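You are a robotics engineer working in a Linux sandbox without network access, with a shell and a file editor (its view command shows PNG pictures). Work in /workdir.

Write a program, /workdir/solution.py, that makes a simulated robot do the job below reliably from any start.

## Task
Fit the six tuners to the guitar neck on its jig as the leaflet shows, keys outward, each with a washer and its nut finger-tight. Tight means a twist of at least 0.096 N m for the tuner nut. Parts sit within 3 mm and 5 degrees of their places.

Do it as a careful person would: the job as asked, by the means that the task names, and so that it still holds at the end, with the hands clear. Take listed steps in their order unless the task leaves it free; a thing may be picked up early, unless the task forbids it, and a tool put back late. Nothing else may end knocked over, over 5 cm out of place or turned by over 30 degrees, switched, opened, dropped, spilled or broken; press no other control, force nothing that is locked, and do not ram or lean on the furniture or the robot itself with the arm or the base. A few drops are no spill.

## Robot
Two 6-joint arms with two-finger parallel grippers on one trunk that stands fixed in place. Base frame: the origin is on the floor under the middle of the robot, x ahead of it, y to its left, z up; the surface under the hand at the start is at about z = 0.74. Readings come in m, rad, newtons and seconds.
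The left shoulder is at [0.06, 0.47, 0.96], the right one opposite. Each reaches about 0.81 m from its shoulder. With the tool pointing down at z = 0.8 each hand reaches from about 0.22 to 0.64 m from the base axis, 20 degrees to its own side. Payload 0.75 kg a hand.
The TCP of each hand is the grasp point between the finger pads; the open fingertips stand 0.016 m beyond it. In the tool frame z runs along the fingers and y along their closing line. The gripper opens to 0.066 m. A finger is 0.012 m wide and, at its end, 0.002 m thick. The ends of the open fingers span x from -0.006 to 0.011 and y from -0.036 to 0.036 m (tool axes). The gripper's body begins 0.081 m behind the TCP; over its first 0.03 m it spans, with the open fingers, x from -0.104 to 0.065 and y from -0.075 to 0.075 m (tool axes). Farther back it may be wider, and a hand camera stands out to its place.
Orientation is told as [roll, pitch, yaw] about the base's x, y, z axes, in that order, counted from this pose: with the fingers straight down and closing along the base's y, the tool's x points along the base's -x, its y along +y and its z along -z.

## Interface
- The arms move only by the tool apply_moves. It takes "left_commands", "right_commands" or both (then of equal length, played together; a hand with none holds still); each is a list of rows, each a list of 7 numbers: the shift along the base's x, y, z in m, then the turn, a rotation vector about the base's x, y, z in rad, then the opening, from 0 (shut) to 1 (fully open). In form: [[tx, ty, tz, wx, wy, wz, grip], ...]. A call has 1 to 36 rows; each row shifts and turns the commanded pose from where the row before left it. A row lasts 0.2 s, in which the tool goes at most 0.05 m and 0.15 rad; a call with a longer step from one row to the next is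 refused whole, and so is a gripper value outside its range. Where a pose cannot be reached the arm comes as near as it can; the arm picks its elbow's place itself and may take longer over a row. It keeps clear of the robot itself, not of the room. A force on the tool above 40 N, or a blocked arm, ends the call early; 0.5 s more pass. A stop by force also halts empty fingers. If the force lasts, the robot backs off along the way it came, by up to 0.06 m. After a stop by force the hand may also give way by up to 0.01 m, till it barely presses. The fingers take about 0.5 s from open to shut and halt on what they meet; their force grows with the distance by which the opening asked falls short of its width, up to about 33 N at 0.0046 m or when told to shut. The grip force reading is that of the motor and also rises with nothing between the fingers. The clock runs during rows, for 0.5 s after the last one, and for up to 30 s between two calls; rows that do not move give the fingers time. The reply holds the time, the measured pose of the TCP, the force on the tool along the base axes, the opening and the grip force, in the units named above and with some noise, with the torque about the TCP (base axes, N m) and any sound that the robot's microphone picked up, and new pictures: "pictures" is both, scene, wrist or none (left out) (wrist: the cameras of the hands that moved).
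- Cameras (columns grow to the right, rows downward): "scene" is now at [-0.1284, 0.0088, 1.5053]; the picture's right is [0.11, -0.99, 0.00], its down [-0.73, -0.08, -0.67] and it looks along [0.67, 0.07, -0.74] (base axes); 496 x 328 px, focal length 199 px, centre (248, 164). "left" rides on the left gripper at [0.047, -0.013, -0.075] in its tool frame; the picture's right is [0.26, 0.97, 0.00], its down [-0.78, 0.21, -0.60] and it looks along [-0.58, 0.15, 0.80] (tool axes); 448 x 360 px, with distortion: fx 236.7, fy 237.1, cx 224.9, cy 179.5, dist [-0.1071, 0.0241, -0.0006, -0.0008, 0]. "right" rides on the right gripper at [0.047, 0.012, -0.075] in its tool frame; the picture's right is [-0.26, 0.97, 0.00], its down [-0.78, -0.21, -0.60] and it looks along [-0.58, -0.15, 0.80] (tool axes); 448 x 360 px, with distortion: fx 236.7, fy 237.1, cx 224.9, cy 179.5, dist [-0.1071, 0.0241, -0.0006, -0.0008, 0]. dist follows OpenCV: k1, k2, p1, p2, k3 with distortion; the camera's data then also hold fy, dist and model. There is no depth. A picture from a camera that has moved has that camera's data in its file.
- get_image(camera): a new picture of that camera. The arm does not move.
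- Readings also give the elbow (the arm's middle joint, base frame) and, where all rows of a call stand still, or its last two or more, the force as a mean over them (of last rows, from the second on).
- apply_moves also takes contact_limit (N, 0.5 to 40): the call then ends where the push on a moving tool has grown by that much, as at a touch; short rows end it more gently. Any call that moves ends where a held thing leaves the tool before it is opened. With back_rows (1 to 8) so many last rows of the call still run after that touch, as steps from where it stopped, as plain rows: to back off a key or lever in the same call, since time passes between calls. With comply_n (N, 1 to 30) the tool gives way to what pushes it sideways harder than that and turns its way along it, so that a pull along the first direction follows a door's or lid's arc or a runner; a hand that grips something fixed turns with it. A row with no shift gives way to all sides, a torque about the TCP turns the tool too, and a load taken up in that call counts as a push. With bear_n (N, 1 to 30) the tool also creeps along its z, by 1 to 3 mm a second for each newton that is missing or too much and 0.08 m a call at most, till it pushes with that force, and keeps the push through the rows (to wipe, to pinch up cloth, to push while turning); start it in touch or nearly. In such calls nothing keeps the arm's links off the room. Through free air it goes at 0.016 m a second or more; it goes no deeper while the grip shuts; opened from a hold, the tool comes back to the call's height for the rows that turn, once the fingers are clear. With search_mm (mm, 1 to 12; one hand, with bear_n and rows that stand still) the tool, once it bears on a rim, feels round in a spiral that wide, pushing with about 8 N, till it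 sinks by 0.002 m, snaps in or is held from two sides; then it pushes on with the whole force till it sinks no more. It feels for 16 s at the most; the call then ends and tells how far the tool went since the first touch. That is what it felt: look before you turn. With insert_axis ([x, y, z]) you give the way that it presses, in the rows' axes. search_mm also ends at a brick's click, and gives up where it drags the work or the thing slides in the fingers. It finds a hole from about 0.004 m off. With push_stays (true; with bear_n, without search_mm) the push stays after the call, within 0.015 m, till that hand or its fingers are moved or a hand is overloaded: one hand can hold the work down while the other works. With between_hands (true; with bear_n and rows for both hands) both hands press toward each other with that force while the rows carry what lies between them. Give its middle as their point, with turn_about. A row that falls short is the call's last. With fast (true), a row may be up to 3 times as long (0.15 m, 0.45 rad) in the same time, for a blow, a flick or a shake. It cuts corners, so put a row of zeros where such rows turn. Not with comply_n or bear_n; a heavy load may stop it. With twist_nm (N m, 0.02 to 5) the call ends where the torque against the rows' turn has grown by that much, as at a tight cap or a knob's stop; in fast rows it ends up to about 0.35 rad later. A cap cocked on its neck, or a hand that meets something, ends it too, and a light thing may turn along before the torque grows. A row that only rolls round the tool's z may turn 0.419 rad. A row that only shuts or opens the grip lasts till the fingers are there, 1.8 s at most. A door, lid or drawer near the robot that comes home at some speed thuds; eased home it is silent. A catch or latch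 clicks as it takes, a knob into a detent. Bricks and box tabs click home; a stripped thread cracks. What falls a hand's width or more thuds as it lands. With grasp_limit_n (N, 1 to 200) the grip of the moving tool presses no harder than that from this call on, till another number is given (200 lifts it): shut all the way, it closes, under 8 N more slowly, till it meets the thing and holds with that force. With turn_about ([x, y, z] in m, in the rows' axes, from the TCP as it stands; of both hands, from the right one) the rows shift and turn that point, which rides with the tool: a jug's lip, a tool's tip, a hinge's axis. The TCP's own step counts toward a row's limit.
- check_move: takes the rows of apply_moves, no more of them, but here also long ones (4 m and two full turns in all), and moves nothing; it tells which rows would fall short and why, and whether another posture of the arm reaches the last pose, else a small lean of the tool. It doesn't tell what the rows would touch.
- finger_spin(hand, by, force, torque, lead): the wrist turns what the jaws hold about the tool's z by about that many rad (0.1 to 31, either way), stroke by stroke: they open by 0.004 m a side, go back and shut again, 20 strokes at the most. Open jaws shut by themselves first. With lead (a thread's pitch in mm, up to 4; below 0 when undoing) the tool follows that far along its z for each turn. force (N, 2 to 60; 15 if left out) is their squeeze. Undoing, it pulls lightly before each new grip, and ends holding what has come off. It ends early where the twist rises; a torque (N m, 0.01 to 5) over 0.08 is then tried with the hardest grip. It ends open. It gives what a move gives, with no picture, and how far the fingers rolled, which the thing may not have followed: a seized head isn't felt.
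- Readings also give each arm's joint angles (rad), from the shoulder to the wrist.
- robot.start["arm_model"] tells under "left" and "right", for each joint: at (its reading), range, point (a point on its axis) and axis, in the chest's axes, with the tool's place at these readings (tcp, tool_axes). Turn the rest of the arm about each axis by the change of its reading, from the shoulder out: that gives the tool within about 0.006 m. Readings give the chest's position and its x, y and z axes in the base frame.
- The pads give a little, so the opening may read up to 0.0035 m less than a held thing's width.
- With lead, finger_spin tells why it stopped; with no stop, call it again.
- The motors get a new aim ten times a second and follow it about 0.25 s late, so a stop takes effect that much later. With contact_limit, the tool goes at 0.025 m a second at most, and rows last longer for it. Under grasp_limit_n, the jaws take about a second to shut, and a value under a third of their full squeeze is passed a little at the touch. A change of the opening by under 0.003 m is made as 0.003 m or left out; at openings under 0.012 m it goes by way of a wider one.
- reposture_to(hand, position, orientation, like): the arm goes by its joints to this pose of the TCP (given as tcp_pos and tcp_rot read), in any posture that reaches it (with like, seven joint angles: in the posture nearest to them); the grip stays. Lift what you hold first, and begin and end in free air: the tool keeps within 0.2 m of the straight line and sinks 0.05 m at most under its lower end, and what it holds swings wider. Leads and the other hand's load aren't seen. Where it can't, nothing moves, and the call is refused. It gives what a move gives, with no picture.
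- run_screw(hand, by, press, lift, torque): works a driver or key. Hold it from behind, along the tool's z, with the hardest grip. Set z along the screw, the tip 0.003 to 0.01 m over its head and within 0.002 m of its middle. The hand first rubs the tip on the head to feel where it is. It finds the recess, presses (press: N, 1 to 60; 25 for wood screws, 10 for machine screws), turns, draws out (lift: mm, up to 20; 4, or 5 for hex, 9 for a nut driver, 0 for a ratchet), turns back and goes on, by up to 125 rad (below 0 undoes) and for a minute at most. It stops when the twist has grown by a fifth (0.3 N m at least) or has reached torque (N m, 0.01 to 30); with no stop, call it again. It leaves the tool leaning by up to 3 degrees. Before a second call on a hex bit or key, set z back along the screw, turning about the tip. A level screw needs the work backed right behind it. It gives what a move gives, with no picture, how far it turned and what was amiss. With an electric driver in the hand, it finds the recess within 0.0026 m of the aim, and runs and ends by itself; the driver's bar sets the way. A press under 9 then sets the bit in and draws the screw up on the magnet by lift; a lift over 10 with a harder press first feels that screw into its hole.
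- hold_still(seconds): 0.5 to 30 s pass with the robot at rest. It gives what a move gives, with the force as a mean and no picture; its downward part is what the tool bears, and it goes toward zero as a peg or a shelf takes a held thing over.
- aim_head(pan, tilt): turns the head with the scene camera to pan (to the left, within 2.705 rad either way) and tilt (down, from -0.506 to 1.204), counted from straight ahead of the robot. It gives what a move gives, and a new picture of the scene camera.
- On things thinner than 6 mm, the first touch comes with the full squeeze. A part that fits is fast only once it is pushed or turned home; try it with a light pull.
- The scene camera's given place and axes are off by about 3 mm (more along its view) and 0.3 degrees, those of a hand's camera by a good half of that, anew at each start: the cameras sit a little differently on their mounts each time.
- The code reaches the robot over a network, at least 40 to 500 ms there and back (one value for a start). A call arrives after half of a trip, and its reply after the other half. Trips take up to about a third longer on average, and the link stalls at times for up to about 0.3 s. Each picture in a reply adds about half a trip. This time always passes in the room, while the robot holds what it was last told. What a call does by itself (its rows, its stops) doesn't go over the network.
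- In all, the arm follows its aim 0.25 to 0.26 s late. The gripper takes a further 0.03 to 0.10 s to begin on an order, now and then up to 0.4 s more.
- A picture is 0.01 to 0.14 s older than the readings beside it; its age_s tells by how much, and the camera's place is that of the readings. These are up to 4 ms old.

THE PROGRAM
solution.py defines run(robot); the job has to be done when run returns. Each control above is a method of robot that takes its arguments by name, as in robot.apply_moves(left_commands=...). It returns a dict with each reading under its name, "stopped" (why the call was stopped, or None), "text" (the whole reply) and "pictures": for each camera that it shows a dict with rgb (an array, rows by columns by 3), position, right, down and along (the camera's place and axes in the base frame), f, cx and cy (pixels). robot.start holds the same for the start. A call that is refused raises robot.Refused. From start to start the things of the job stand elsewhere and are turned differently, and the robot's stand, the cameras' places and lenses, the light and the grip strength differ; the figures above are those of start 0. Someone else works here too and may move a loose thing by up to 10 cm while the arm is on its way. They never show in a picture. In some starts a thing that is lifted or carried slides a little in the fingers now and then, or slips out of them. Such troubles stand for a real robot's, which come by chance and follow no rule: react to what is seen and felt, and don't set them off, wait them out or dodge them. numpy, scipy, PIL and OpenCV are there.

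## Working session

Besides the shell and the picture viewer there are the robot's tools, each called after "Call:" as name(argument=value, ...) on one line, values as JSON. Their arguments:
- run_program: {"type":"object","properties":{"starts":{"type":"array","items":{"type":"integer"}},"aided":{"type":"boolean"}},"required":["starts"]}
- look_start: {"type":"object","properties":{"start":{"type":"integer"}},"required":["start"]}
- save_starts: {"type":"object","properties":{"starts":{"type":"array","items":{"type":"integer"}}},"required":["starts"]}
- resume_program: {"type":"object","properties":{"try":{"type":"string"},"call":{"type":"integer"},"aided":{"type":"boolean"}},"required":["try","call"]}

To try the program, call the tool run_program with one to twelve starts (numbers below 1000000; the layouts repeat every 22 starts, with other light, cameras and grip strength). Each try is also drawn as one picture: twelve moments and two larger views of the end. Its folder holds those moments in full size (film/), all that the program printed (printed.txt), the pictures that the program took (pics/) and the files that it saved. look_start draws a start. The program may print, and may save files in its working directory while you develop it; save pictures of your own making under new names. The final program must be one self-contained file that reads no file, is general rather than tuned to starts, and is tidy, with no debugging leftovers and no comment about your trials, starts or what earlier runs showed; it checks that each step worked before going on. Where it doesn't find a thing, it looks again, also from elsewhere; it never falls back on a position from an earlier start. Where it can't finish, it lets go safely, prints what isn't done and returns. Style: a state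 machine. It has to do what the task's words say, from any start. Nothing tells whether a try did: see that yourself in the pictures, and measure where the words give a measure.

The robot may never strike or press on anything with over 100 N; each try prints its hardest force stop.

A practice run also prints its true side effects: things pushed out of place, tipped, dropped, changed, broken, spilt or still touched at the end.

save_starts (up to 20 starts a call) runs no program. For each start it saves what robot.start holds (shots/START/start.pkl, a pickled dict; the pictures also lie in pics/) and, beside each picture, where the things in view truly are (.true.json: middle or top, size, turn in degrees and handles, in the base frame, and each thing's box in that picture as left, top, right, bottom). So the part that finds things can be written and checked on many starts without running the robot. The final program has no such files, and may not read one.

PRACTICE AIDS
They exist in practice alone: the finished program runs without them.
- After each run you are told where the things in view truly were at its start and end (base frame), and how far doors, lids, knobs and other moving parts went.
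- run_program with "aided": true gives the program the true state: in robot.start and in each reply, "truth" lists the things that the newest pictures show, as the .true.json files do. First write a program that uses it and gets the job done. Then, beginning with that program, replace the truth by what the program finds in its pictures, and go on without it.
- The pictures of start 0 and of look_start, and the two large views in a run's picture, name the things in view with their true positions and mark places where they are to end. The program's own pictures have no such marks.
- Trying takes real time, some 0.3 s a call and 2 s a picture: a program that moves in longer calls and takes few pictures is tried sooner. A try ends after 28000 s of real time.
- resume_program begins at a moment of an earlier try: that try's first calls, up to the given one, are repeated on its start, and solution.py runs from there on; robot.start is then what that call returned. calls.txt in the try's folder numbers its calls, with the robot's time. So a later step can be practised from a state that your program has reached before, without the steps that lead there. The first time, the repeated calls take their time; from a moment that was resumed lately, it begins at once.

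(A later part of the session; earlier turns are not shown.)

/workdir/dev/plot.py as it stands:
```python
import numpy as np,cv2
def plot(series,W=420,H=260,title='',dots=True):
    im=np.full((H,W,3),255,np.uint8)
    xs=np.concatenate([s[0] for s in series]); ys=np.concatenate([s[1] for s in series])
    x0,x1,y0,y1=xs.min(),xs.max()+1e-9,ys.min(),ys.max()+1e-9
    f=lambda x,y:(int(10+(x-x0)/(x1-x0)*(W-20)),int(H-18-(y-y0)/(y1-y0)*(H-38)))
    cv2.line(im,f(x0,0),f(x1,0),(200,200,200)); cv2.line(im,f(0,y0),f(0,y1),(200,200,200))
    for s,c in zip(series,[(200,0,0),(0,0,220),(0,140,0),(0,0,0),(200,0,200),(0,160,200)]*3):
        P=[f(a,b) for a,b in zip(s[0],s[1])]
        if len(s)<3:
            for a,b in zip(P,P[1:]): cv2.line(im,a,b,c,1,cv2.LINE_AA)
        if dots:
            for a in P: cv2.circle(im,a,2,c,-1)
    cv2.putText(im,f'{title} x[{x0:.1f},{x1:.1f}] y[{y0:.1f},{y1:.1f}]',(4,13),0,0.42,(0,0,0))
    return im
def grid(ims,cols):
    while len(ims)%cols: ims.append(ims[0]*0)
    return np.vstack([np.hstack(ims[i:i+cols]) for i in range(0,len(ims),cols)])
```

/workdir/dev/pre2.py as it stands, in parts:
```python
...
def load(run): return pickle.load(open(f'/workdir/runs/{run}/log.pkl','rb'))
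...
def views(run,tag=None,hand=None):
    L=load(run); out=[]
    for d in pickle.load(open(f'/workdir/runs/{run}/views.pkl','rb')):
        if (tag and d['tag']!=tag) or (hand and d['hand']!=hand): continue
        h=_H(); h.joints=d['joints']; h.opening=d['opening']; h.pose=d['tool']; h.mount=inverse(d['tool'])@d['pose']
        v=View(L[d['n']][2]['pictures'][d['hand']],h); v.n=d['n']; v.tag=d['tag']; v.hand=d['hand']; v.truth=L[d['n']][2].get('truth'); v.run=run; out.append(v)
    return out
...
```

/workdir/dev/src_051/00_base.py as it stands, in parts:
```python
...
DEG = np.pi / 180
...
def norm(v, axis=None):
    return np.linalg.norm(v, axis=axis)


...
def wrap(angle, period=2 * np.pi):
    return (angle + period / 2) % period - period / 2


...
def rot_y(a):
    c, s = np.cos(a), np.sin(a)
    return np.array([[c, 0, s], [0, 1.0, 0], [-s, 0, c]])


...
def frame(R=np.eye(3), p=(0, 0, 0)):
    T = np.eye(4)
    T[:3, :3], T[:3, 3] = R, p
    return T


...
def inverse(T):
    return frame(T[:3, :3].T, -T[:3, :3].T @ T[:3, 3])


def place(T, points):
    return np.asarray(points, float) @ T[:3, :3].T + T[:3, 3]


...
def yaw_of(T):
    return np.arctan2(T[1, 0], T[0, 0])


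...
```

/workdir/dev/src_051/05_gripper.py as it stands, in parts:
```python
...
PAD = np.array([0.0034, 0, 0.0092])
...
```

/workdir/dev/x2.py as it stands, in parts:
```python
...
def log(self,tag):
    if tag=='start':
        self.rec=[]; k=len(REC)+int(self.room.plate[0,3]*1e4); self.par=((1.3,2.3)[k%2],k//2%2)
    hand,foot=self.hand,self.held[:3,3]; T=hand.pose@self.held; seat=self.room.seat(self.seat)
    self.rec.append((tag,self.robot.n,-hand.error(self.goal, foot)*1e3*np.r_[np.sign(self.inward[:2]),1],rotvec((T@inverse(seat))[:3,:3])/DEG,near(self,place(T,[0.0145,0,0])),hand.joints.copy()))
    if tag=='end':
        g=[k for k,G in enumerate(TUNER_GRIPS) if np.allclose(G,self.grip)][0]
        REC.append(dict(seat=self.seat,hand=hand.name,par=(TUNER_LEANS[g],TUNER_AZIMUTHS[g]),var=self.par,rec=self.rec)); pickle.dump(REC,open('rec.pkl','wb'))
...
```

```bash
cd /workdir/dev; cat > slides.py <<'E'
from pre2 import *
def tool(o,h): return frame(Rotation.from_euler('xyz',o[h+'_tcp_rot']).as_matrix()@rot_y(np.pi),o[h+'_tcp_pos'])
for pre in sys.argv[1:]:
  for d in sorted(glob.glob('/workdir/runs/%s_*'%pre)):
    L=pickle.load(open(d+'/log.pkl','rb')); n=0; out=[]
    for h in ('left','right'):
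        prev=None
        for i,(c,k,o) in enumerate(L):
            if h+'_tcp_pos' not in o or not o.get('truth'): continue
            T=tool(o,h); op=o[h+'_opening']
            ts=[t for t in o['truth'] if t['name'] in ('tuner','fibre washer','tuner nut') and norm(t['centre']-T[:3,3])<0.04]
            t=min(ts,key=lambda t:norm(t['centre']-place(T,PAD))) if ts else None
            rel=place(inverse(T),t['centre']) if t else None
            if prev and prev[1] is not None and prev[2]<0.0185 and h+'_commands' in k and norm(T[:3,3]-prev[0][:3,3])>0.01 and o[h+'_grasp_force']>-1 and op<0.0185 and prev[4]>3:
                n+=norm(T[:3,3]-prev[0][:3,3])>0.05
                if rel is None or norm(rel-prev[1])>0.0045 or abs(op-prev[2])>0.001: out.append('%d%s %s %s op %.1f>%.1f d%.0f'%(i,h[0],prev[3][-5:],None if rel is None else ((rel-prev[1])*1e3).round(),prev[2]*1e3,op*1e3,norm(T[:3,3]-prev[0][:3,3])*1e3))
            prev=(T,rel,op,t and t['name'],o[h+'_grasp_force'])
    print(d.split('/')[-1],n,out)
E
python3 slides.py 043 051 052 | cut -c1-420
```

```text
043_start0 9 ['70r tuner [5. 2. 4.] op 8.0>8.0 d160', '148r tuner [-4.  0.  4.] op 8.0>8.0 d277', '305r tuner [-3. 15. 13.] op 7.6>7.8 d17', '354r tuner [-9. 17.  3.] op 7.8>7.8 d25', '364r tuner [ 14. -19. -10.] op 7.8>7.8 d38']
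043_start1 17 ['878r r nut [-4. -0. 11.] op 13.8>13.8 d12', '879r r nut [28.  1. 25.] op 13.8>13.8 d267']
043_start10 7 ['53l tuner [ 2.  5. -1.] op 7.9>7.9 d96', '139l tuner [ 3. -5. -3.] op 7.9>7.9 d225', '144l tuner [ -8. -12.  15.] op 7.9>7.9 d13', '192l tuner [ -5. -16.  13.] op 7.9>7.9 d38', '194l tuner [  1.  15. -18.] op 7.9>8.2 d17', '1294l tuner [-1. -4. -1.] op 7.7>7.7 d271', '290r tuner [-10.  -3.   0.] op 7.7>7.7 d226', '291r tuner [-4.  5.  0.] op 7.7>7.7 d172', '356r tuner [-6.  6.  5.] op 7.9>7.9 d372', 'Traceback (most recent call last):
  File "/workdir/dev/slides.py", line 5, in <module>
    L=pickle.load(open(d+'/log.pkl','rb')); n=0; out=[]
                  ~~~~^^^^^^^^^^^^^^^^^^^
FileNotFoundError: [Errno 2] No such file or directory: '/workdir/runs/043_start11/log.pkl'
```

```bash
cd /workdir/dev; python3 slides.py 051 052 | cut -c1-420
```

```text
051_start0 26 ['82r tuner [4. 1. 4.] op 8.0>8.0 d175', '98r tuner [-3.  1. -4.] op 8.0>8.0 d144', '163r tuner [5. 1. 3.] op 8.0>8.0 d142', '183r tuner [-3.  0. -3.] op 8.0>8.0 d113', '340r tuner [3. 7. 1.] op 8.0>8.0 d228', '341r tuner [-2. -6.  0.] op 8.0>8.0 d134', '357r tuner [-4.  3. -2.] op 8.0>8.0 d222', '358r tuner [ 3. -4. -1.] op 8.0>8.0 d130']
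051_start10 7 ['63l tuner [ 2.  5. -0.] op 7.9>7.9 d89', '98l tuner [-3. -3.  1.] op 7.9>7.9 d197', '243l tuner [-9.  2. -1.] op 7.9>7.9 d142', '127r tuner [-6.  5.  5.] op 7.9>7.9 d381', '161r tuner [11. -6.  2.] op 7.9>7.9 d349', '194r tuner [-5.  6.  4.] op 7.9>7.9 d247', '224r tuner [-5.  3.  0.] op 7.9>7.9 d151']
051_start11 21 ['49r tuner [ 8. -3. -3.] op 7.8>7.8 d450', '79r tuner [ 8. -6. -3.] op 7.8>7.8 d207', '126r tuner [4. 0. 2.] op 8.1>8.1 d273', '143r tuner [10. -2. -3.] op 8.1>8.1 d335', '165r tuner [-10.   3.   3.] op 8.1>8.1 d319', '217r tuner [-6. -6. -2.] op 8.1>8.1 d301', '233r tuner [7. 5. 3.] op 8.1>8.1 d294', '251r tuner [-8. -2. -2.] op 8.1>8.1 d303', '270r tuner [9. 1. 2.] op 8.1>8.1 d296', '290r tuner [11.
051_start13 12 ['124r tuner [  7. -13.  25.] op 8.0>8.0 d438', '145r tuner [ 2. -2. -5.] op 8.0>8.0 d420', '168r tuner [ 8. -6.  7.] op 7.8>7.8 d302', '169r tuner [-10.   9.   0.] op 7.8>8.0 d161', '323r tuner [-3.  6. -7.] op 8.0>8.0 d213', '350r tuner [ 2. -4.  7.] op 8.0>8.0 d325']
051_start19 25 ['78l tuner [ 4. -1. -3.] op 8.1>8.1 d216', '93l tuner [-4.  1.  5.] op 8.1>8.1 d210', '126l tuner [-1.  4.  2.] op 8.1>8.1 d242', '154l tuner [ 5. -1. -5.] op 8.1>8.1 d215', '170l tuner [-3.  2.  4.] op 8.1>8.1 d207', '346l tuner [3. 3. 2.] op 8.1>8.1 d181', '190r tuner [-7.  2. -1.] op 8.1>8.1 d373', '209r tuner [ 7. -3.  2.] op 8.1>8.1 d363', '256r tuner [ 7.  1. -1.] op 8.1>8.1 d189', '275r tuner [
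051_start2 29 ['59l tuner [ 7. -2.  5.] op 8.0>8.0 d303', '91l tuner [-4. -4.  2.] op 8.0>8.0 d214', '107l tuner [ 4.  2. -2.] op 8.0>8.0 d214', '136l tuner [-4. -3.  2.] op 8.0>8.0 d216', '152l tuner [ 5.  3. -2.] op 8.0>8.0 d222', '174l tuner [-6.  0.  3.] op 8.0>8.0 d216', '191l tuner [ 4. -0. -2.] op 8.0>8.0 d232', '210l tuner [-4.  4.  4.] op 8.0>8.0 d218', '234l tuner [ 3. -3. -3.] op 8.0>8.0 d218', '250l tuner
052_start0 15 ['69r tuner [4. 1. 4.] op 8.0>8.0 d170', '134r tuner [-4.  2.  3.] op 8.0>8.0 d284', '342r tuner [ 4. -1. -2.] op 8.0>8.0 d209']
052_start1 13 []
052_start11 6 ['49r tuner [ 7. -3. -4.] op 7.8>7.8 d449', '80r tuner [ 8. -5. -2.] op 7.8>7.8 d208', '145r tuner [-7. -6. -2.] op 8.1>8.1 d301', '177r tuner [4. 3. 1.] op 8.1>8.1 d220']
052_start13 9 ['108r tuner [-3.  5.  2.] op 7.8>7.8 d342', '254r tuner [-4.  5. -8.] op 8.0>8.0 d213', '295r tuner [ 1. -3.  7.] op 8.0>8.0 d327']
052_start14 14 ['79l tuner [ 3. -5.  0.] op 8.0>8.0 d191', '90l tuner [-4.  2.  1.] op 8.0>8.0 d185', '111l tuner [-3.  3. -2.] op 8.0>8.0 d219', '233l tuner [-6. -0.  0.] op 8.0>8.0 d294', '144r tuner [-5. -1.  9.] op 8.0>8.0 d230', '193r tuner [ 3. -6.  1.] op 8.0>8.0 d296', '209r tuner [-5.  5. -2.] op 8.0>8.0 d278', '265r tuner [-1.  5. -1.] op 8.0>8.0 d369']
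052_start16 18 ['67r tuner [ 5. -7.  2.] op 7.9>7.9 d296', '98r tuner [9. 7. 2.] op 7.9>7.9 d278', '99r tuner [-3. -4.  1.] op 7.9>7.9 d83', '116r tuner [-8.  1. -4.] op 7.9>7.9 d274', '136r tuner [ 7. -3.  1.] op 7.9>7.9 d306', '209r tuner [-6. -1.  3.] op 7.7>7.9 d301', '245r tuner [ 6. -3.  1.] op 7.9>7.9 d182', '260r tuner [-7.  4. -0.] op 7.9>7.9 d156', '280r tuner [ 7. -4.  1.] op 7.9>7.9 d184', '298r tuner [-7
052_start18 16 ['85r tuner [ 1. -4. -3.] op 8.0>8.0 d259', '109r tuner [ 2. -2.  5.] op 8.0>8.0 d352', '170r tuner [-1.  2.  9.] op 8.0>8.0 d378', '185r tuner [ 4. -3. -5.] op 8.0>8.0 d355', '204r tuner [ 2. -2.  5.] op 7.7>8.0 d388', '217r tuner [-1.  1. -5.] op 8.0>8.0 d365', '298r tuner [-1.  2.  5.] op 8.0>8.0 d304', '314r tuner [ 1. -3. -4.] op 8.0>8.0 d300', '332r tuner [-1.  1.  5.] op 7.7>8.0 d303', '363r tun
052_start19 10 ['71l tuner [ 3. -1. -3.] op 8.1>8.1 d215', '107r tuner [ 6. -1. -2.] op 8.1>8.1 d240', '121r tuner [-6.  0.  3.] op 8.1>8.1 d239', '140r tuner [ 6.  3. -3.] op 8.1>8.1 d239', '170r tuner [-7.  4.  0.] op 8.1>8.1 d277', '201r tuner [-4.  6.  2.] op 8.1>8.1 d155', '267r tuner [-1.  2. -4.] op 8.1>8.1 d351', '291r tuner [-4.  4. -1.] op 8.1>8.1 d133']
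052_start2 31 ['56l tuner [ 6. -1.  5.] op 8.0>8.0 d307', '74l tuner [-6.  1. -5.] op 8.0>8.0 d304', '99l tuner [ 0. -6. -1.] op 8.0>8.0 d233', '590l tuner [-1.  7. -0.] op 8.0>8.0 d125', '198r tuner [-8.  9.  4.] op 7.6>7.6 d353', '219r tuner [  7. -10.  -4.] op 8.0>8.0 d341', '237r tuner [-10.   5.   2.] op 8.0>8.0 d292', '252r tuner [ 9. -5. -1.] op 8.0>8.0 d273', '271r tuner [5. 4. 3.] op 8.0>8.0 d154', '445r tun
052_start3 14 ['142r tuner [ 3. -4.  2.] op 8.0>8.0 d212', '263r tuner [-5. -2.  5.] op 8.0>8.0 d206']
052_start5 11 ['52r tuner [15. -9. -1.] op 7.8>7.8 d245', '63r tuner [-17.   8.   2.] op 7.8>7.8 d227', '82r tuner [-9. -1.  2.] op 7.8>7.8 d400', '100r tuner [ 9.  2. -1.] op 7.8>7.8 d389', '118r tuner [  2. -11.  -5.] op 7.8>7.8 d390', '148r tuner [15. -8. -1.] op 7.8>7.8 d220', '179r tuner [-7.  6.  2.] op 7.8>7.8 d428', '217r tuner [ 6. -5. -1.] op 7.8>7.8 d275', '247r tuner [-3. 10.  9.] op 7.7>7.7 d141', '284r 
052_start8 19 ['60l tuner [ 3. -4.  1.] op 8.0>8.0 d109']
```

```bash
cd /workdir/dev; cat > slides.py <<'E'
from pre2 import *
import re
for pre in sys.argv[1:]:
  for d in sorted(glob.glob('/workdir/runs/%s_*'%pre)):
    run=d.split('/')[-1]; txt=open(d+'/out.txt').read(); V=views(run,'seat_tuner'); out=[]; N=0
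    for m in re.finditer(r'== seat_tuner \[(\d+)\]\n(?:.*\n)??in hand (\d+) ([\d.]+)',txt):
        n=int(m.group(1)); st=pickle.load(open(d+'/ck/%d.pkl'%n,'rb'))[2]
        v=[v for v in V if v.n>n]
        if not v: continue
        v=v[0]; guess=v.tool@st['held']; c=place(guess,[0.0145,0,0.0217]); N+=1
        t=min([t for t in v.truth if t['name']=='tuner'],key=lambda t:norm(np.array(t['centre'])-c))
        e=(t['centre']-c); dy=wrap(t['yaw']+90-yaw_of(guess)/DEG,180)
        if norm(e)>0.003 or abs(dy)>3 or float(m.group(3))<0.5: out.append('%d: base %s tool %s dyaw %.0f share %s'%(n,(e*1e3).round(),(e@v.tool[:3,:3]*1e3).round(),dy,m.group(3)))
    print(run,N,out)
E
python3 slides.py 051 052 | cut -c1-520
```

```text
051_start0 12 ['81: base [-8.  4. -1.] tool [-1. -9.  0.] dyaw 2 share 0.78', '122: base [-7.  4.  0.] tool [ 0. -9. -0.] dyaw 0 share 0.81', '162: base [-8.  4. -1.] tool [-0. -9.  0.] dyaw 1 share 0.81', '204: base [-7.  4. -0.] tool [-0. -8.  0.] dyaw 1 share 0.91', '238: base [-8.  4. -1.] tool [ 2.  8. -1.] dyaw 1 share 0.73', '266: base [-10.   5.  -1.] tool [  3. -11.   2.] dyaw 2 share 0.65', '300: base [-7.  4. -0.] tool [-5. -6. -2.] dyaw 1 share 0.95', '339: base [-6.  4. -0.] tool [-1. -8. -0.] dyaw -0 
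051_start10 6 ['160: base [ 3.  1. -0.] tool [-2. -2.  1.] dyaw -2 share 0.66']
051_start11 13 ['48: base [-6. -2.  3.] tool [-3. -5. -4.] dyaw -0 share 0.81', '78: base [-7. -3.  1.] tool [-1. -7. -2.] dyaw 1 share 0.68', '110: base [-6. -4.  1.] tool [ 2.  6. -2.] dyaw 1 share 0.73', '142: base [-7. -3.  2.] tool [-3. -6. -3.] dyaw 1 share 0.74', '183: base [-6. -4.  2.] tool [-2.  7. -3.] dyaw 1 share 0.57', '216: base [-7. -4.  2.] tool [-1.  8. -3.] dyaw -1 share 0.78', '250: base [-7. -4.  2.] tool [ 3.  7. -3.] dyaw 1 share 0.59', '289: base [-8. -3.  1.] tool [-4. -7. -3.] dyaw 1 share
051_start13 8 ['80: base [-2. -3. -0.] tool [0. 3. 0.] dyaw -1 share 0.89', '123: base [-2. -1. -0.] tool [-1. -1. -1.] dyaw -4 share 0.81', '167: base [-2. -3. -1.] tool [-3.  2. -2.] dyaw -10 share 0.88']
051_start19 13 ['77: base [ 3. -1.  2.] tool [ 3.  0. -1.] dyaw 0 share 0.83', '112: base [ 3. -1.  2.] tool [ 2. -3. -2.] dyaw 1 share 0.63', '153: base [ 2. -1.  2.] tool [ 3.  1. -1.] dyaw 1 share 0.76', '189: base [ 3. -1.  1.] tool [ 0.  3. -1.] dyaw 1 share 0.68', '229: base [ 3. -1.  2.] tool [ 2. -2. -2.] dyaw 1 share 0.71', '255: base [ 3. -1. -0.] tool [-1. -3.  1.] dyaw 1 share 0.68', '295: base [ 2. -2.  1.] tool [ 1. -3. -1.] dyaw 0 share 0.75', '330: base [ 3. -1.  1.] tool [-2. -3.  0.] dyaw -0 share
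051_start2 14 ['58: base [ 7.  2. -1.] tool [4. 6. 3.] dyaw -1 share 0.67', '90: base [ 7.  2. -0.] tool [-5. -4.  3.] dyaw -0 share 0.75', '135: base [ 7.  1. -0.] tool [-5. -5.  3.] dyaw 3 share 0.79', '173: base [ 7.  1. -0.] tool [-6. -1.  3.] dyaw -2 share 0.72', '209: base [ 7. -1.  0.] tool [-6.  1.  3.] dyaw 0 share 0.59', '249: base [ 7.  2. -1.] tool [-6. -0.  4.] dyaw -1 share 0.69', '288: base [ 6.  2. -1.] tool [-5. -4.  3.] dyaw -1 share 0.78', '328: base [ 7.  1. -0.] tool [-6.  2.  3.] dyaw -1 share
052_start0 9 ['68: base [-7.  3.  0.] tool [-0. -7. -1.] dyaw 1 share 0.73', '102: base [-7.  3. -0.] tool [-0. -7. -0.] dyaw 1 share 0.89', '133: base [-7.  2.  0.] tool [ 2.  7. -1.] dyaw 0 share 0.56', '170: base [-6.  4.  0.] tool [ 3. -7.  1.] dyaw 2 share 0.8', '206: base [-6.  4. -0.] tool [-5. -5. -2.] dyaw -3 share 0.76', '240: base [-6.  3. -0.] tool [-3.  7.  1.] dyaw -0 share 0.76', '280: base [-9.  4. -1.] tool [  2. -10.   1.] dyaw 2 share 0.23', '304: base [-7.  3. -1.] tool [ 3. -7.  1.] dyaw 1 shar
052_start1 9 ['75: base [ 5. -3.  1.] tool [-1.  6. -2.] dyaw -0 share 0.75', '105: base [ 4. -5.  0.] tool [-3.  5. -2.] dyaw -0 share 0.83', '139: base [ 3. -5.  0.] tool [-3.  4. -2.] dyaw -0 share 0.86', '179: base [ 4. -5.  1.] tool [ 2.  6. -0.] dyaw 2 share 0.86', '205: base [ 4. -4.  0.] tool [ 1. -6. -1.] dyaw -0 share 0.51', '235: base [ 3. -4.  0.] tool [-3.  4. -1.] dyaw -0 share 0.81', '265: base [ 4. -6.  1.] tool [ 4. -5. -2.] dyaw -2 share 0.56', '300: base [ 3. -4.  0.] tool [-4.  1. -3.] dyaw -1 s
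052_start11 6 ['48: base [-7. -3.  3.] tool [-3. -6. -4.] dyaw -0 share 0.83', '79: base [-6. -3.  1.] tool [-1. -6. -2.] dyaw 0 share 0.66', '114: base [-7. -3.  2.] tool [ 1.  7. -3.] dyaw 1 share 0.68', '144: base [-7. -4.  2.] tool [-2.  7. -3.] dyaw 0 share 0.56', '176: base [-7. -3.  1.] tool [-1. -8. -2.] dyaw -0 share 0.74', '207: base [-7. -3.  2.] tool [-1. -7. -4.] dyaw 1 share 0.58']
052_start13 7 ['76: base [-3. -3. -1.] tool [-0.  4.  1.] dyaw -1 share 0.91', '107: base [-2. -3. -1.] tool [-3. -0. -2.] dyaw -3 share 0.77', '157: base [-2. -0.  1.] tool [ 1. -0. -2.] dyaw 2 share 0.39']
052_start14 8 ['48: base [-3.  2.  1.] tool [ 0. -4. -1.] dyaw -2 share 0.63', '78: base [-2.  1.  2.] tool [ 0.  2. -2.] dyaw 4 share 0.49', '110: base [-4.  3.  1.] tool [ 4. -3. -2.] dyaw 1 share 0.57', '143: base [ -2.   3. -11.] tool [-4. -4. 10.] dyaw -4 share 0.2', '192: base [-3.  3.  0.] tool [-0. -4. -0.] dyaw 0 share 0.62', '232: base [-3.  2.  1.] tool [-0. -4. -2.] dyaw -2 share 0.8', '264: base [-2.  3. -0.] tool [-1.  3.  1.] dyaw 1 share 0.7', '294: base [-3.  3. -0.] tool [ 2. -3.  1.] dyaw 1 share
052_start16 10 ['66: base [ 1. -6. -0.] tool [-1.  6. -1.] dyaw -0 share 0.7', '97: base [ 1. -5.  0.] tool [-3.  3. -2.] dyaw -3 share 0.7', '135: base [ 0. -6.  0.] tool [-2.  5. -2.] dyaw 2 share 0.84', '170: base [ 0. -4. -0.] tool [-3. -1. -2.] dyaw 0 share 0.89', '208: base [ 1. -4. -0.] tool [ 2. -3. -1.] dyaw -1 share 0.55', '244: base [ 0. -6.  0.] tool [-4.  3. -2.] dyaw -0 share 0.77', '279: base [ 0. -5.  0.] tool [-4.  3. -2.] dyaw -0 share 0.78', '321: base [ 1. -5. -0.] tool [-0.  5. -0.] dyaw 0 shar
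052_start18 10 ['64: base [-0.  5.  1.] tool [ 5. -1.  1.] dyaw 1 share 0.84', '108: base [ 1.  6. -1.] tool [-6. -2.  3.] dyaw 0 share 0.7', '140: base [-0.  4. -1.] tool [4. 1. 1.] dyaw 0 share 0.74', '169: base [ 1.  7. -2.] tool [ 6. -1.  4.] dyaw 5 share 0.75', '203: base [ 2.  6. -0.] tool [-5. -3.  2.] dyaw -2 share 0.71', '235: base [ 1.  7. -1.] tool [-5. -4.  2.] dyaw 0 share 0.72', '266: base [1. 5. 1.] tool [4. 3. 1.] dyaw -1 share 0.74', '297: base [ 1.  5. -0.] tool [2. 4. 1.] dyaw 2 share 0.64', '331
052_start19 7 ['139: base [ 3. -2. -0.] tool [ 2. -3. -0.] dyaw 0 share 0.56', '200: base [ 3. -1. -0.] tool [-0.  3.  0.] dyaw 1 share 0.77']
052_start2 14 ['55: base [ 8.  2. -1.] tool [4. 6. 2.] dyaw -0 share 0.8', '98: base [ 6.  2. -1.] tool [ 5.  4. -1.] dyaw -1 share 0.67', '133: base [ 7.  3. -4.] tool [-6. -5.  3.] dyaw -5 share 0.39', '169: base [ 6.  1. -1.] tool [-4. -5.  1.] dyaw -2 share 0.69', '197: base [8. 3. 0.] tool [4. 6. 4.] dyaw 0 share 0.65', '236: base [ 9.  2. -1.] tool [5. 4. 6.] dyaw -2 share 0.7', '294: base [ 7.  2. -1.] tool [3. 7. 1.] dyaw -1 share 0.63', '350: base [ 7.  2. -1.] tool [-3. -6.  1.] dyaw 0 share 0.68', '382: 
052_start3 10 ['160: base [-3. -0.  0.] tool [-0. -3. -1.] dyaw 0 share 0.47']
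052_start5 8 ['51: base [-8. -4.  1.] tool [-4. -8. -3.] dyaw 0 share 0.88', '81: base [-8. -3. -0.] tool [ 2.  9. -1.] dyaw -1 share 0.7', '117: base [-8. -3.  0.] tool [-8. -0. -3.] dyaw -1 share 0.78', '147: base [-9. -4.  1.] tool [-5. -8. -3.] dyaw -0 share 0.71', '178: base [-8. -3. -0.] tool [ 7.  4. -2.] dyaw -1 share 0.66', '216: base [-9. -3.  0.] tool [-5. -9. -2.] dyaw -1 share 0.7', '246: base [-9. -3. -0.] tool [ 6. -6.  3.] dyaw -1 share 0.49', '301: base [-9. -3. -0.] tool [ -1. -10.  -1.] dyaw -0 s
052_start8 8 ['58: base [ 3.  0. -1.] tool [ 0. -3.  2.] dyaw -1 share 0.69', '101: base [ 3. -1. -2.] tool [1. 3. 2.] dyaw -1 share 0.61', '360: base [ 4. -0.  0.] tool [-1. -3.  0.] dyaw -1 share 0.56']
```

```bash
cd /workdir/dev; python3 - <<'E'
s=open('slides.py').read()
i=s.index("        if norm(e)>0.003")
s=s[:i]+'''        out.append((n,e,dy,m.group(3),v.hand))
    med=np.median([o[1] for o in out],0)
    print(run,N,['%d%s: %s y%.0f s%s'%(n,h[0],((e-med)*1e3).round(),dy,sh) for n,e,dy,sh,h in out if norm(e-med)>0.0028 or abs(dy)>3.3 or float(sh)<0.45])
'''
open('slides.py','w').write(s)
E
python3 slides.py 051 052 | cut -c1-300
```

```text
051_start0 12 []
051_start10 6 []
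051_start11 13 []
051_start13 8 ['123r: [-0.  1. -0.] y-4 s0.81', '167r: [-0. -2. -1.] y-10 s0.88']
051_start19 13 []
051_start2 14 ['441r: [ 2.  2. -0.] y1 s0.76']
052_start0 9 ['280r: [-3.  1. -0.] y2 s0.23']
052_start1 9 []
052_start11 6 []
052_start13 7 ['107r: [-0. -1. -1.] y-3 s0.77', '157l: [-0.  1.  1.] y2 s0.39']
052_start14 8 ['78l: [ 1. -2.  2.] y4 s0.49', '143r: [  1.   1. -11.] y-4 s0.2']
052_start16 10 []
052_start18 10 ['169r: [ 0.  2. -2.] y5 s0.75']
052_start19 7 []
052_start2 14 ['133l: [-1.  0. -3.] y-5 s0.39', '382l: [ 0. -1. -2.] y-4 s0.5']
052_start3 10 []
052_start5 8 []
052_start8 8 ['101l: [ 1. -1. -3.] y-1 s0.61']
```

```bash
cd /workdir/dev; grep -n "" /workdir/runs/043_start1/out.txt | sed -n '/strokes/,$p' | grep -v "== \(grip_nut\|turn_nut\|leave_nut\|check_nut\)" | grep -v "posts" | cut -c1-150 | sed -n '1,95p'
```

```text
246:== plan_strokes [575]
247:strokes left lean -28.0 from 280.0 span 70.0 cost 1.44
250:nut 58 0.89 [-0.93  0.46 41.24] [ 0.55 -0.12  2.11] expected 40.2 [([0.518, 0.004, 0.789], 0)]
252:top 40.20 yaw 312 True 3 [ 0.2  -0.13 -0.23] op 13.8
254:     turned 32 [-0.36 -0.25 -0.17] op 13.2 0.09 [(0.789, -50.0)]
256:top 40.11 yaw 341 True 5 [-1.3   1.27 -0.03] op 13.5
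258:     turned 60 [-1.07  0.57  0.34] op 13.2 0.07 [(0.788, -110.0)]
260:top 39.95 yaw 340 True 2 [-0.06 -0.42 -0.38] op 13.8
262:     turned 60 [-0.82 -0.01 -0.01] op 13.2 0.09 [(0.789, -171.0)]
264:top 39.78 yaw 340 True 2 [-1.38  0.02 -0.8 ] op 13.5
266:     turned 60 [-0.87  0.59 -0.39] op 13.2 0.09 [(0.788, 130.0)]
268:top 39.61 yaw 340 True 1 [-0.89 -0.35 -0.41] op 13.5
270:     turned 60 [-1.13  0.94  0.08] op 13.2 0.09 [(0.788, 70.0)]
272:top 39.44 yaw 341 True 1 [-0.1   0.04 -1.59] op 13.5
274:     turned 60 [-1.22  0.45 -0.95] op 13.2 0.1 [(0.788, 10.0)]
276:top 39.28 yaw 340 True 2 [ 0.58 -0.26  1.55] op 13.5
278:     turned 60 [-0.71 -0.85  1.95] op 13.2 0.09 [(0.788, -50.0)]
280:top 39.11 yaw 340 True 1 [-1.33  1.18 -0.74] op 13.8
282:     turned 60 [-1.03 -0.1  -0.29] op 13.2 0.09 [(0.787, -110.0)]
284:top 38.94 yaw 341 True 1 [-1.48  0.37 -1.06] op 13.5
286:     turned 60 [-1.11  1.25 -0.9 ] op 13.2 0.1 [(0.787, -170.0)]
288:top 38.78 yaw 341 True 1 [-0.82  0.64 -0.56] op 13.5
290:     turned 60 [-0.97  0.13 -0.49] op 13.2 0.08 [(0.787, 130.0)]
292:top 38.61 yaw 341 True 1 [-1.38  0.15 -1.69] op 13.5
294:     turned 60 [-1.06  1.08 -1.36] op 13.2 0.14 [(0.787, 70.0)]
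296:top 38.44 yaw 341 True 3 [-1.71  0.91 -2.77] op 13.5
298:     turned 60 [-0.94  0.55 -2.55] op 12.9 0.15 [(0.787, 10.0)]
300:top 38.28 yaw 340 True 3 [-0.17 -0.56 -0.09] op 13.8
302:     turned 60 [-0.67 -0.13  0.4 ] op 13.2 0.1 [(0.787, -50.0)]
304:top 38.11 yaw 340 True 2 [-0.89 -0.13  1.12] op 13.8
306:     turned 60 [-0.71  0.15  1.3 ] op 13.2 0.08 [(0.787, -110.0)]
308:top 37.94 yaw 341 True 4 [ 0.95 -0.88  2.17] op 13.5
310:     turned 60 [-0.19 -1.37  2.52] op 13.2 0.09 [(0.786, -170.0)]
312:top 37.78 yaw 340 True 5 [-0.45 -0.2  -0.93] op 13.5
314:     turned 60 [-0.58 -0.09 -0.79] op 13.2 0.1 [(0.786, 130.0)]
316:top 37.61 yaw 340 True 2 [-1.27 -0.    0.54] op 13.5
318:     turned 60 [-0.43  0.01  0.51] op 13.2 0.09 [(0.786, 70.0)]
320:top 37.44 yaw 340 True 2 [-2.15  0.32 -1.19] op 13.8
322:     turned 60 [-0.72  1.58 -1.27] op 13.2 0.1 [(0.786, 10.0)]
324:top 37.28 yaw 340 True 2 [-0.74 -0.82  0.88] op 13.8
326:     turned 60 [-0.25 -0.83  1.11] op 13.2 0.1 [(0.786, -51.0)]
328:top 37.11 yaw 339 True 2 [-2.83  0.85 -1.95] op 13.5
330:     turned 60 [-0.7   1.87 -1.75] op 13.2 0.11 [(0.786, -109.0)]
332:top 36.94 yaw 340 True 2 [ 1.32 -0.95  2.25] op 13.8
334:     turned 60 [-0.17 -1.67  2.09] op 13.5 0.14 [(0.786, -170.0)]
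336:top 36.78 yaw 340 True 2 [-0.86 -0.7   0.29] op 13.5
338:     turned 60 [-0.87  0.54  0.4 ] op 13.2 0.11 [(0.785, 129.0)]
340:top 36.61 yaw 340 True 2 [ 0.18 -1.15  0.69] op 13.8
342:     turned 60 [-0.85 -0.45  1.37] op 13.2 0.08 [(0.785, 70.0)]
344:top 36.44 yaw 340 True 1 [-0.78  0.55 -1.06] op 13.5
346:     turned 60 [-0.71 -0.12 -0.96] op 13.2 0.09 [(0.785, 10.0)]
348:top 36.28 yaw 341 True 3 [-0.38  0.33 -0.65] op 13.5
350:     turned 60 [-0.72 -0.51 -0.32] op 13.2 0.1 [(0.785, -50.0)]
352:top 36.11 yaw 340 True 3 [-0.51  0.44 -2.  ] op 13.5
354:     turned 60 [-0.96  0.61 -1.46] op 13.2 0.09 [(0.784, -110.0)]
356:top 35.94 yaw 340 True 6 [-0.76  0.24 -0.26] op 13.5
358:     turned 60 [-0.81  0.21 -0.16] op 13.2 0.13 [(0.784, -170.0)]
360:top 35.78 yaw 340 True 4 [ 0.46 -0.53  2.23] op 13.8
362:     turned 60 [-0.02 -1.04  2.58] op 13.2 0.06 [(0.784, 130.0)]
364:top 35.61 yaw 340 True 4 [-1.51  0.66 -0.69] op 13.5
366:     turned 60 [-0.48  0.23 -0.84] op 13.2 0.07 [(0.784, 70.0)]
368:top 35.44 yaw 340 True 2 [ 1.19 -1.48  1.19] op 13.8
370:     turned 60 [-0.29 -0.8   2.48] op 13.2 0.09 [(0.784, 10.0)]
372:top 35.28 yaw 341 True 6 [-0.56  0.74  0.08] op 13.5
374:     turned 60 [-0.42 -0.04  0.52] op 13.2 0.09 [(0.784, -50.0)]
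376:top 35.11 yaw 341 True 1 [ 0.16 -0.07 -0.53] op 13.5
378:     turned 60 [-0.81 -0.32 -0.21] op 13.2 0.08 [(0.784, -110.0)]
380:top 34.94 yaw 340 True 8 [ 0.49  0.34 -0.04] op 13.5
382:     turned 60 [-0.05 -0.91  0.22] op 13.2 0.07 [(0.783, -170.0)]
384:top 34.78 yaw 340 True 2 [-2.52  0.39 -0.66] op 13.5
386:     turned 60 [-0.35  1.64 -0.88] op 13.2 0.12 [(0.784, 130.0)]
388:top 34.61 yaw 340 True 1 [ 0.29  0.54 -0.51] op 13.5
390:     turned 60 [-1.06  0.3  -0.13] op 13.2 0.09 [(0.783, 70.0)]
392:top 34.44 yaw 341 True 1 [-1.01  0.14 -1.22] op 13.5
394:     turned 60 [-0.73  0.57 -1.09] op 12.9 0.09 [(0.783, 10.0)]
396:top 34.28 yaw 340 True 2 [0.49 0.12 1.76] op 13.5
398:     turned 60 [-0.   -1.27  1.32] op 13.8 0.28 [(0.783, -43.0)]
400:top 34.11 yaw 339 True 11 [ 0.81 -0.49  1.51] op 14.4
402:     turned 30 [ 0.41 -1.1   2.26] op 15.0 0.09 [(0.783, -43.0)]
404:top 34.03 yaw 311 True 2 [-1.76  1.55 -0.65] op 15.3
408:nut 61 0.91 [-0.36 -0.04 34.62] [-0.16  0.12 34.76] expected 34.0 [([0.518, 0.004, 0.783], 0)]
410:top 34.03 yaw 345 True 3 [-1.17  0.71  0.29] op 13.8
412:   [813] apply_moves stopped: stopped in row 4 (left hand): the held thing left the tool; the commanded pose is now the measured one
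413:   [813] ['stopped in row 4 (left hand): the held thing left the tool; the commanded pose is now the measured one']
414:!! TROUBLE Lost a part slipped out of the fingers [813]
415:== recover [813]
416:== next_step [817]
417:== plan_strokes [817]
418:strokes left lean -28.0 from 280.0 span 70.0 cost 1.44
421:nut 62 0.95 [-0.07  0.09 34.47] [-0.18  0.36  2.11] expected 34.0 [([0.518, 0.004, 0.783], 0)]
423:top 34.03 yaw 348 True 6 [-1.86 -0.01  0.53] op 13.5
425:   [828] apply_moves stopped: stopped in row 4 (left hand): the held thing left the tool; the commanded pose is now the measured one
426:   [828] ['stopped in row 4 (left hand): the held thing left the tool; the commanded pose is now the measured one']
427:!! TROUBLE Lost a part slipped out of the fingers [828]
428:== recover [828]
```

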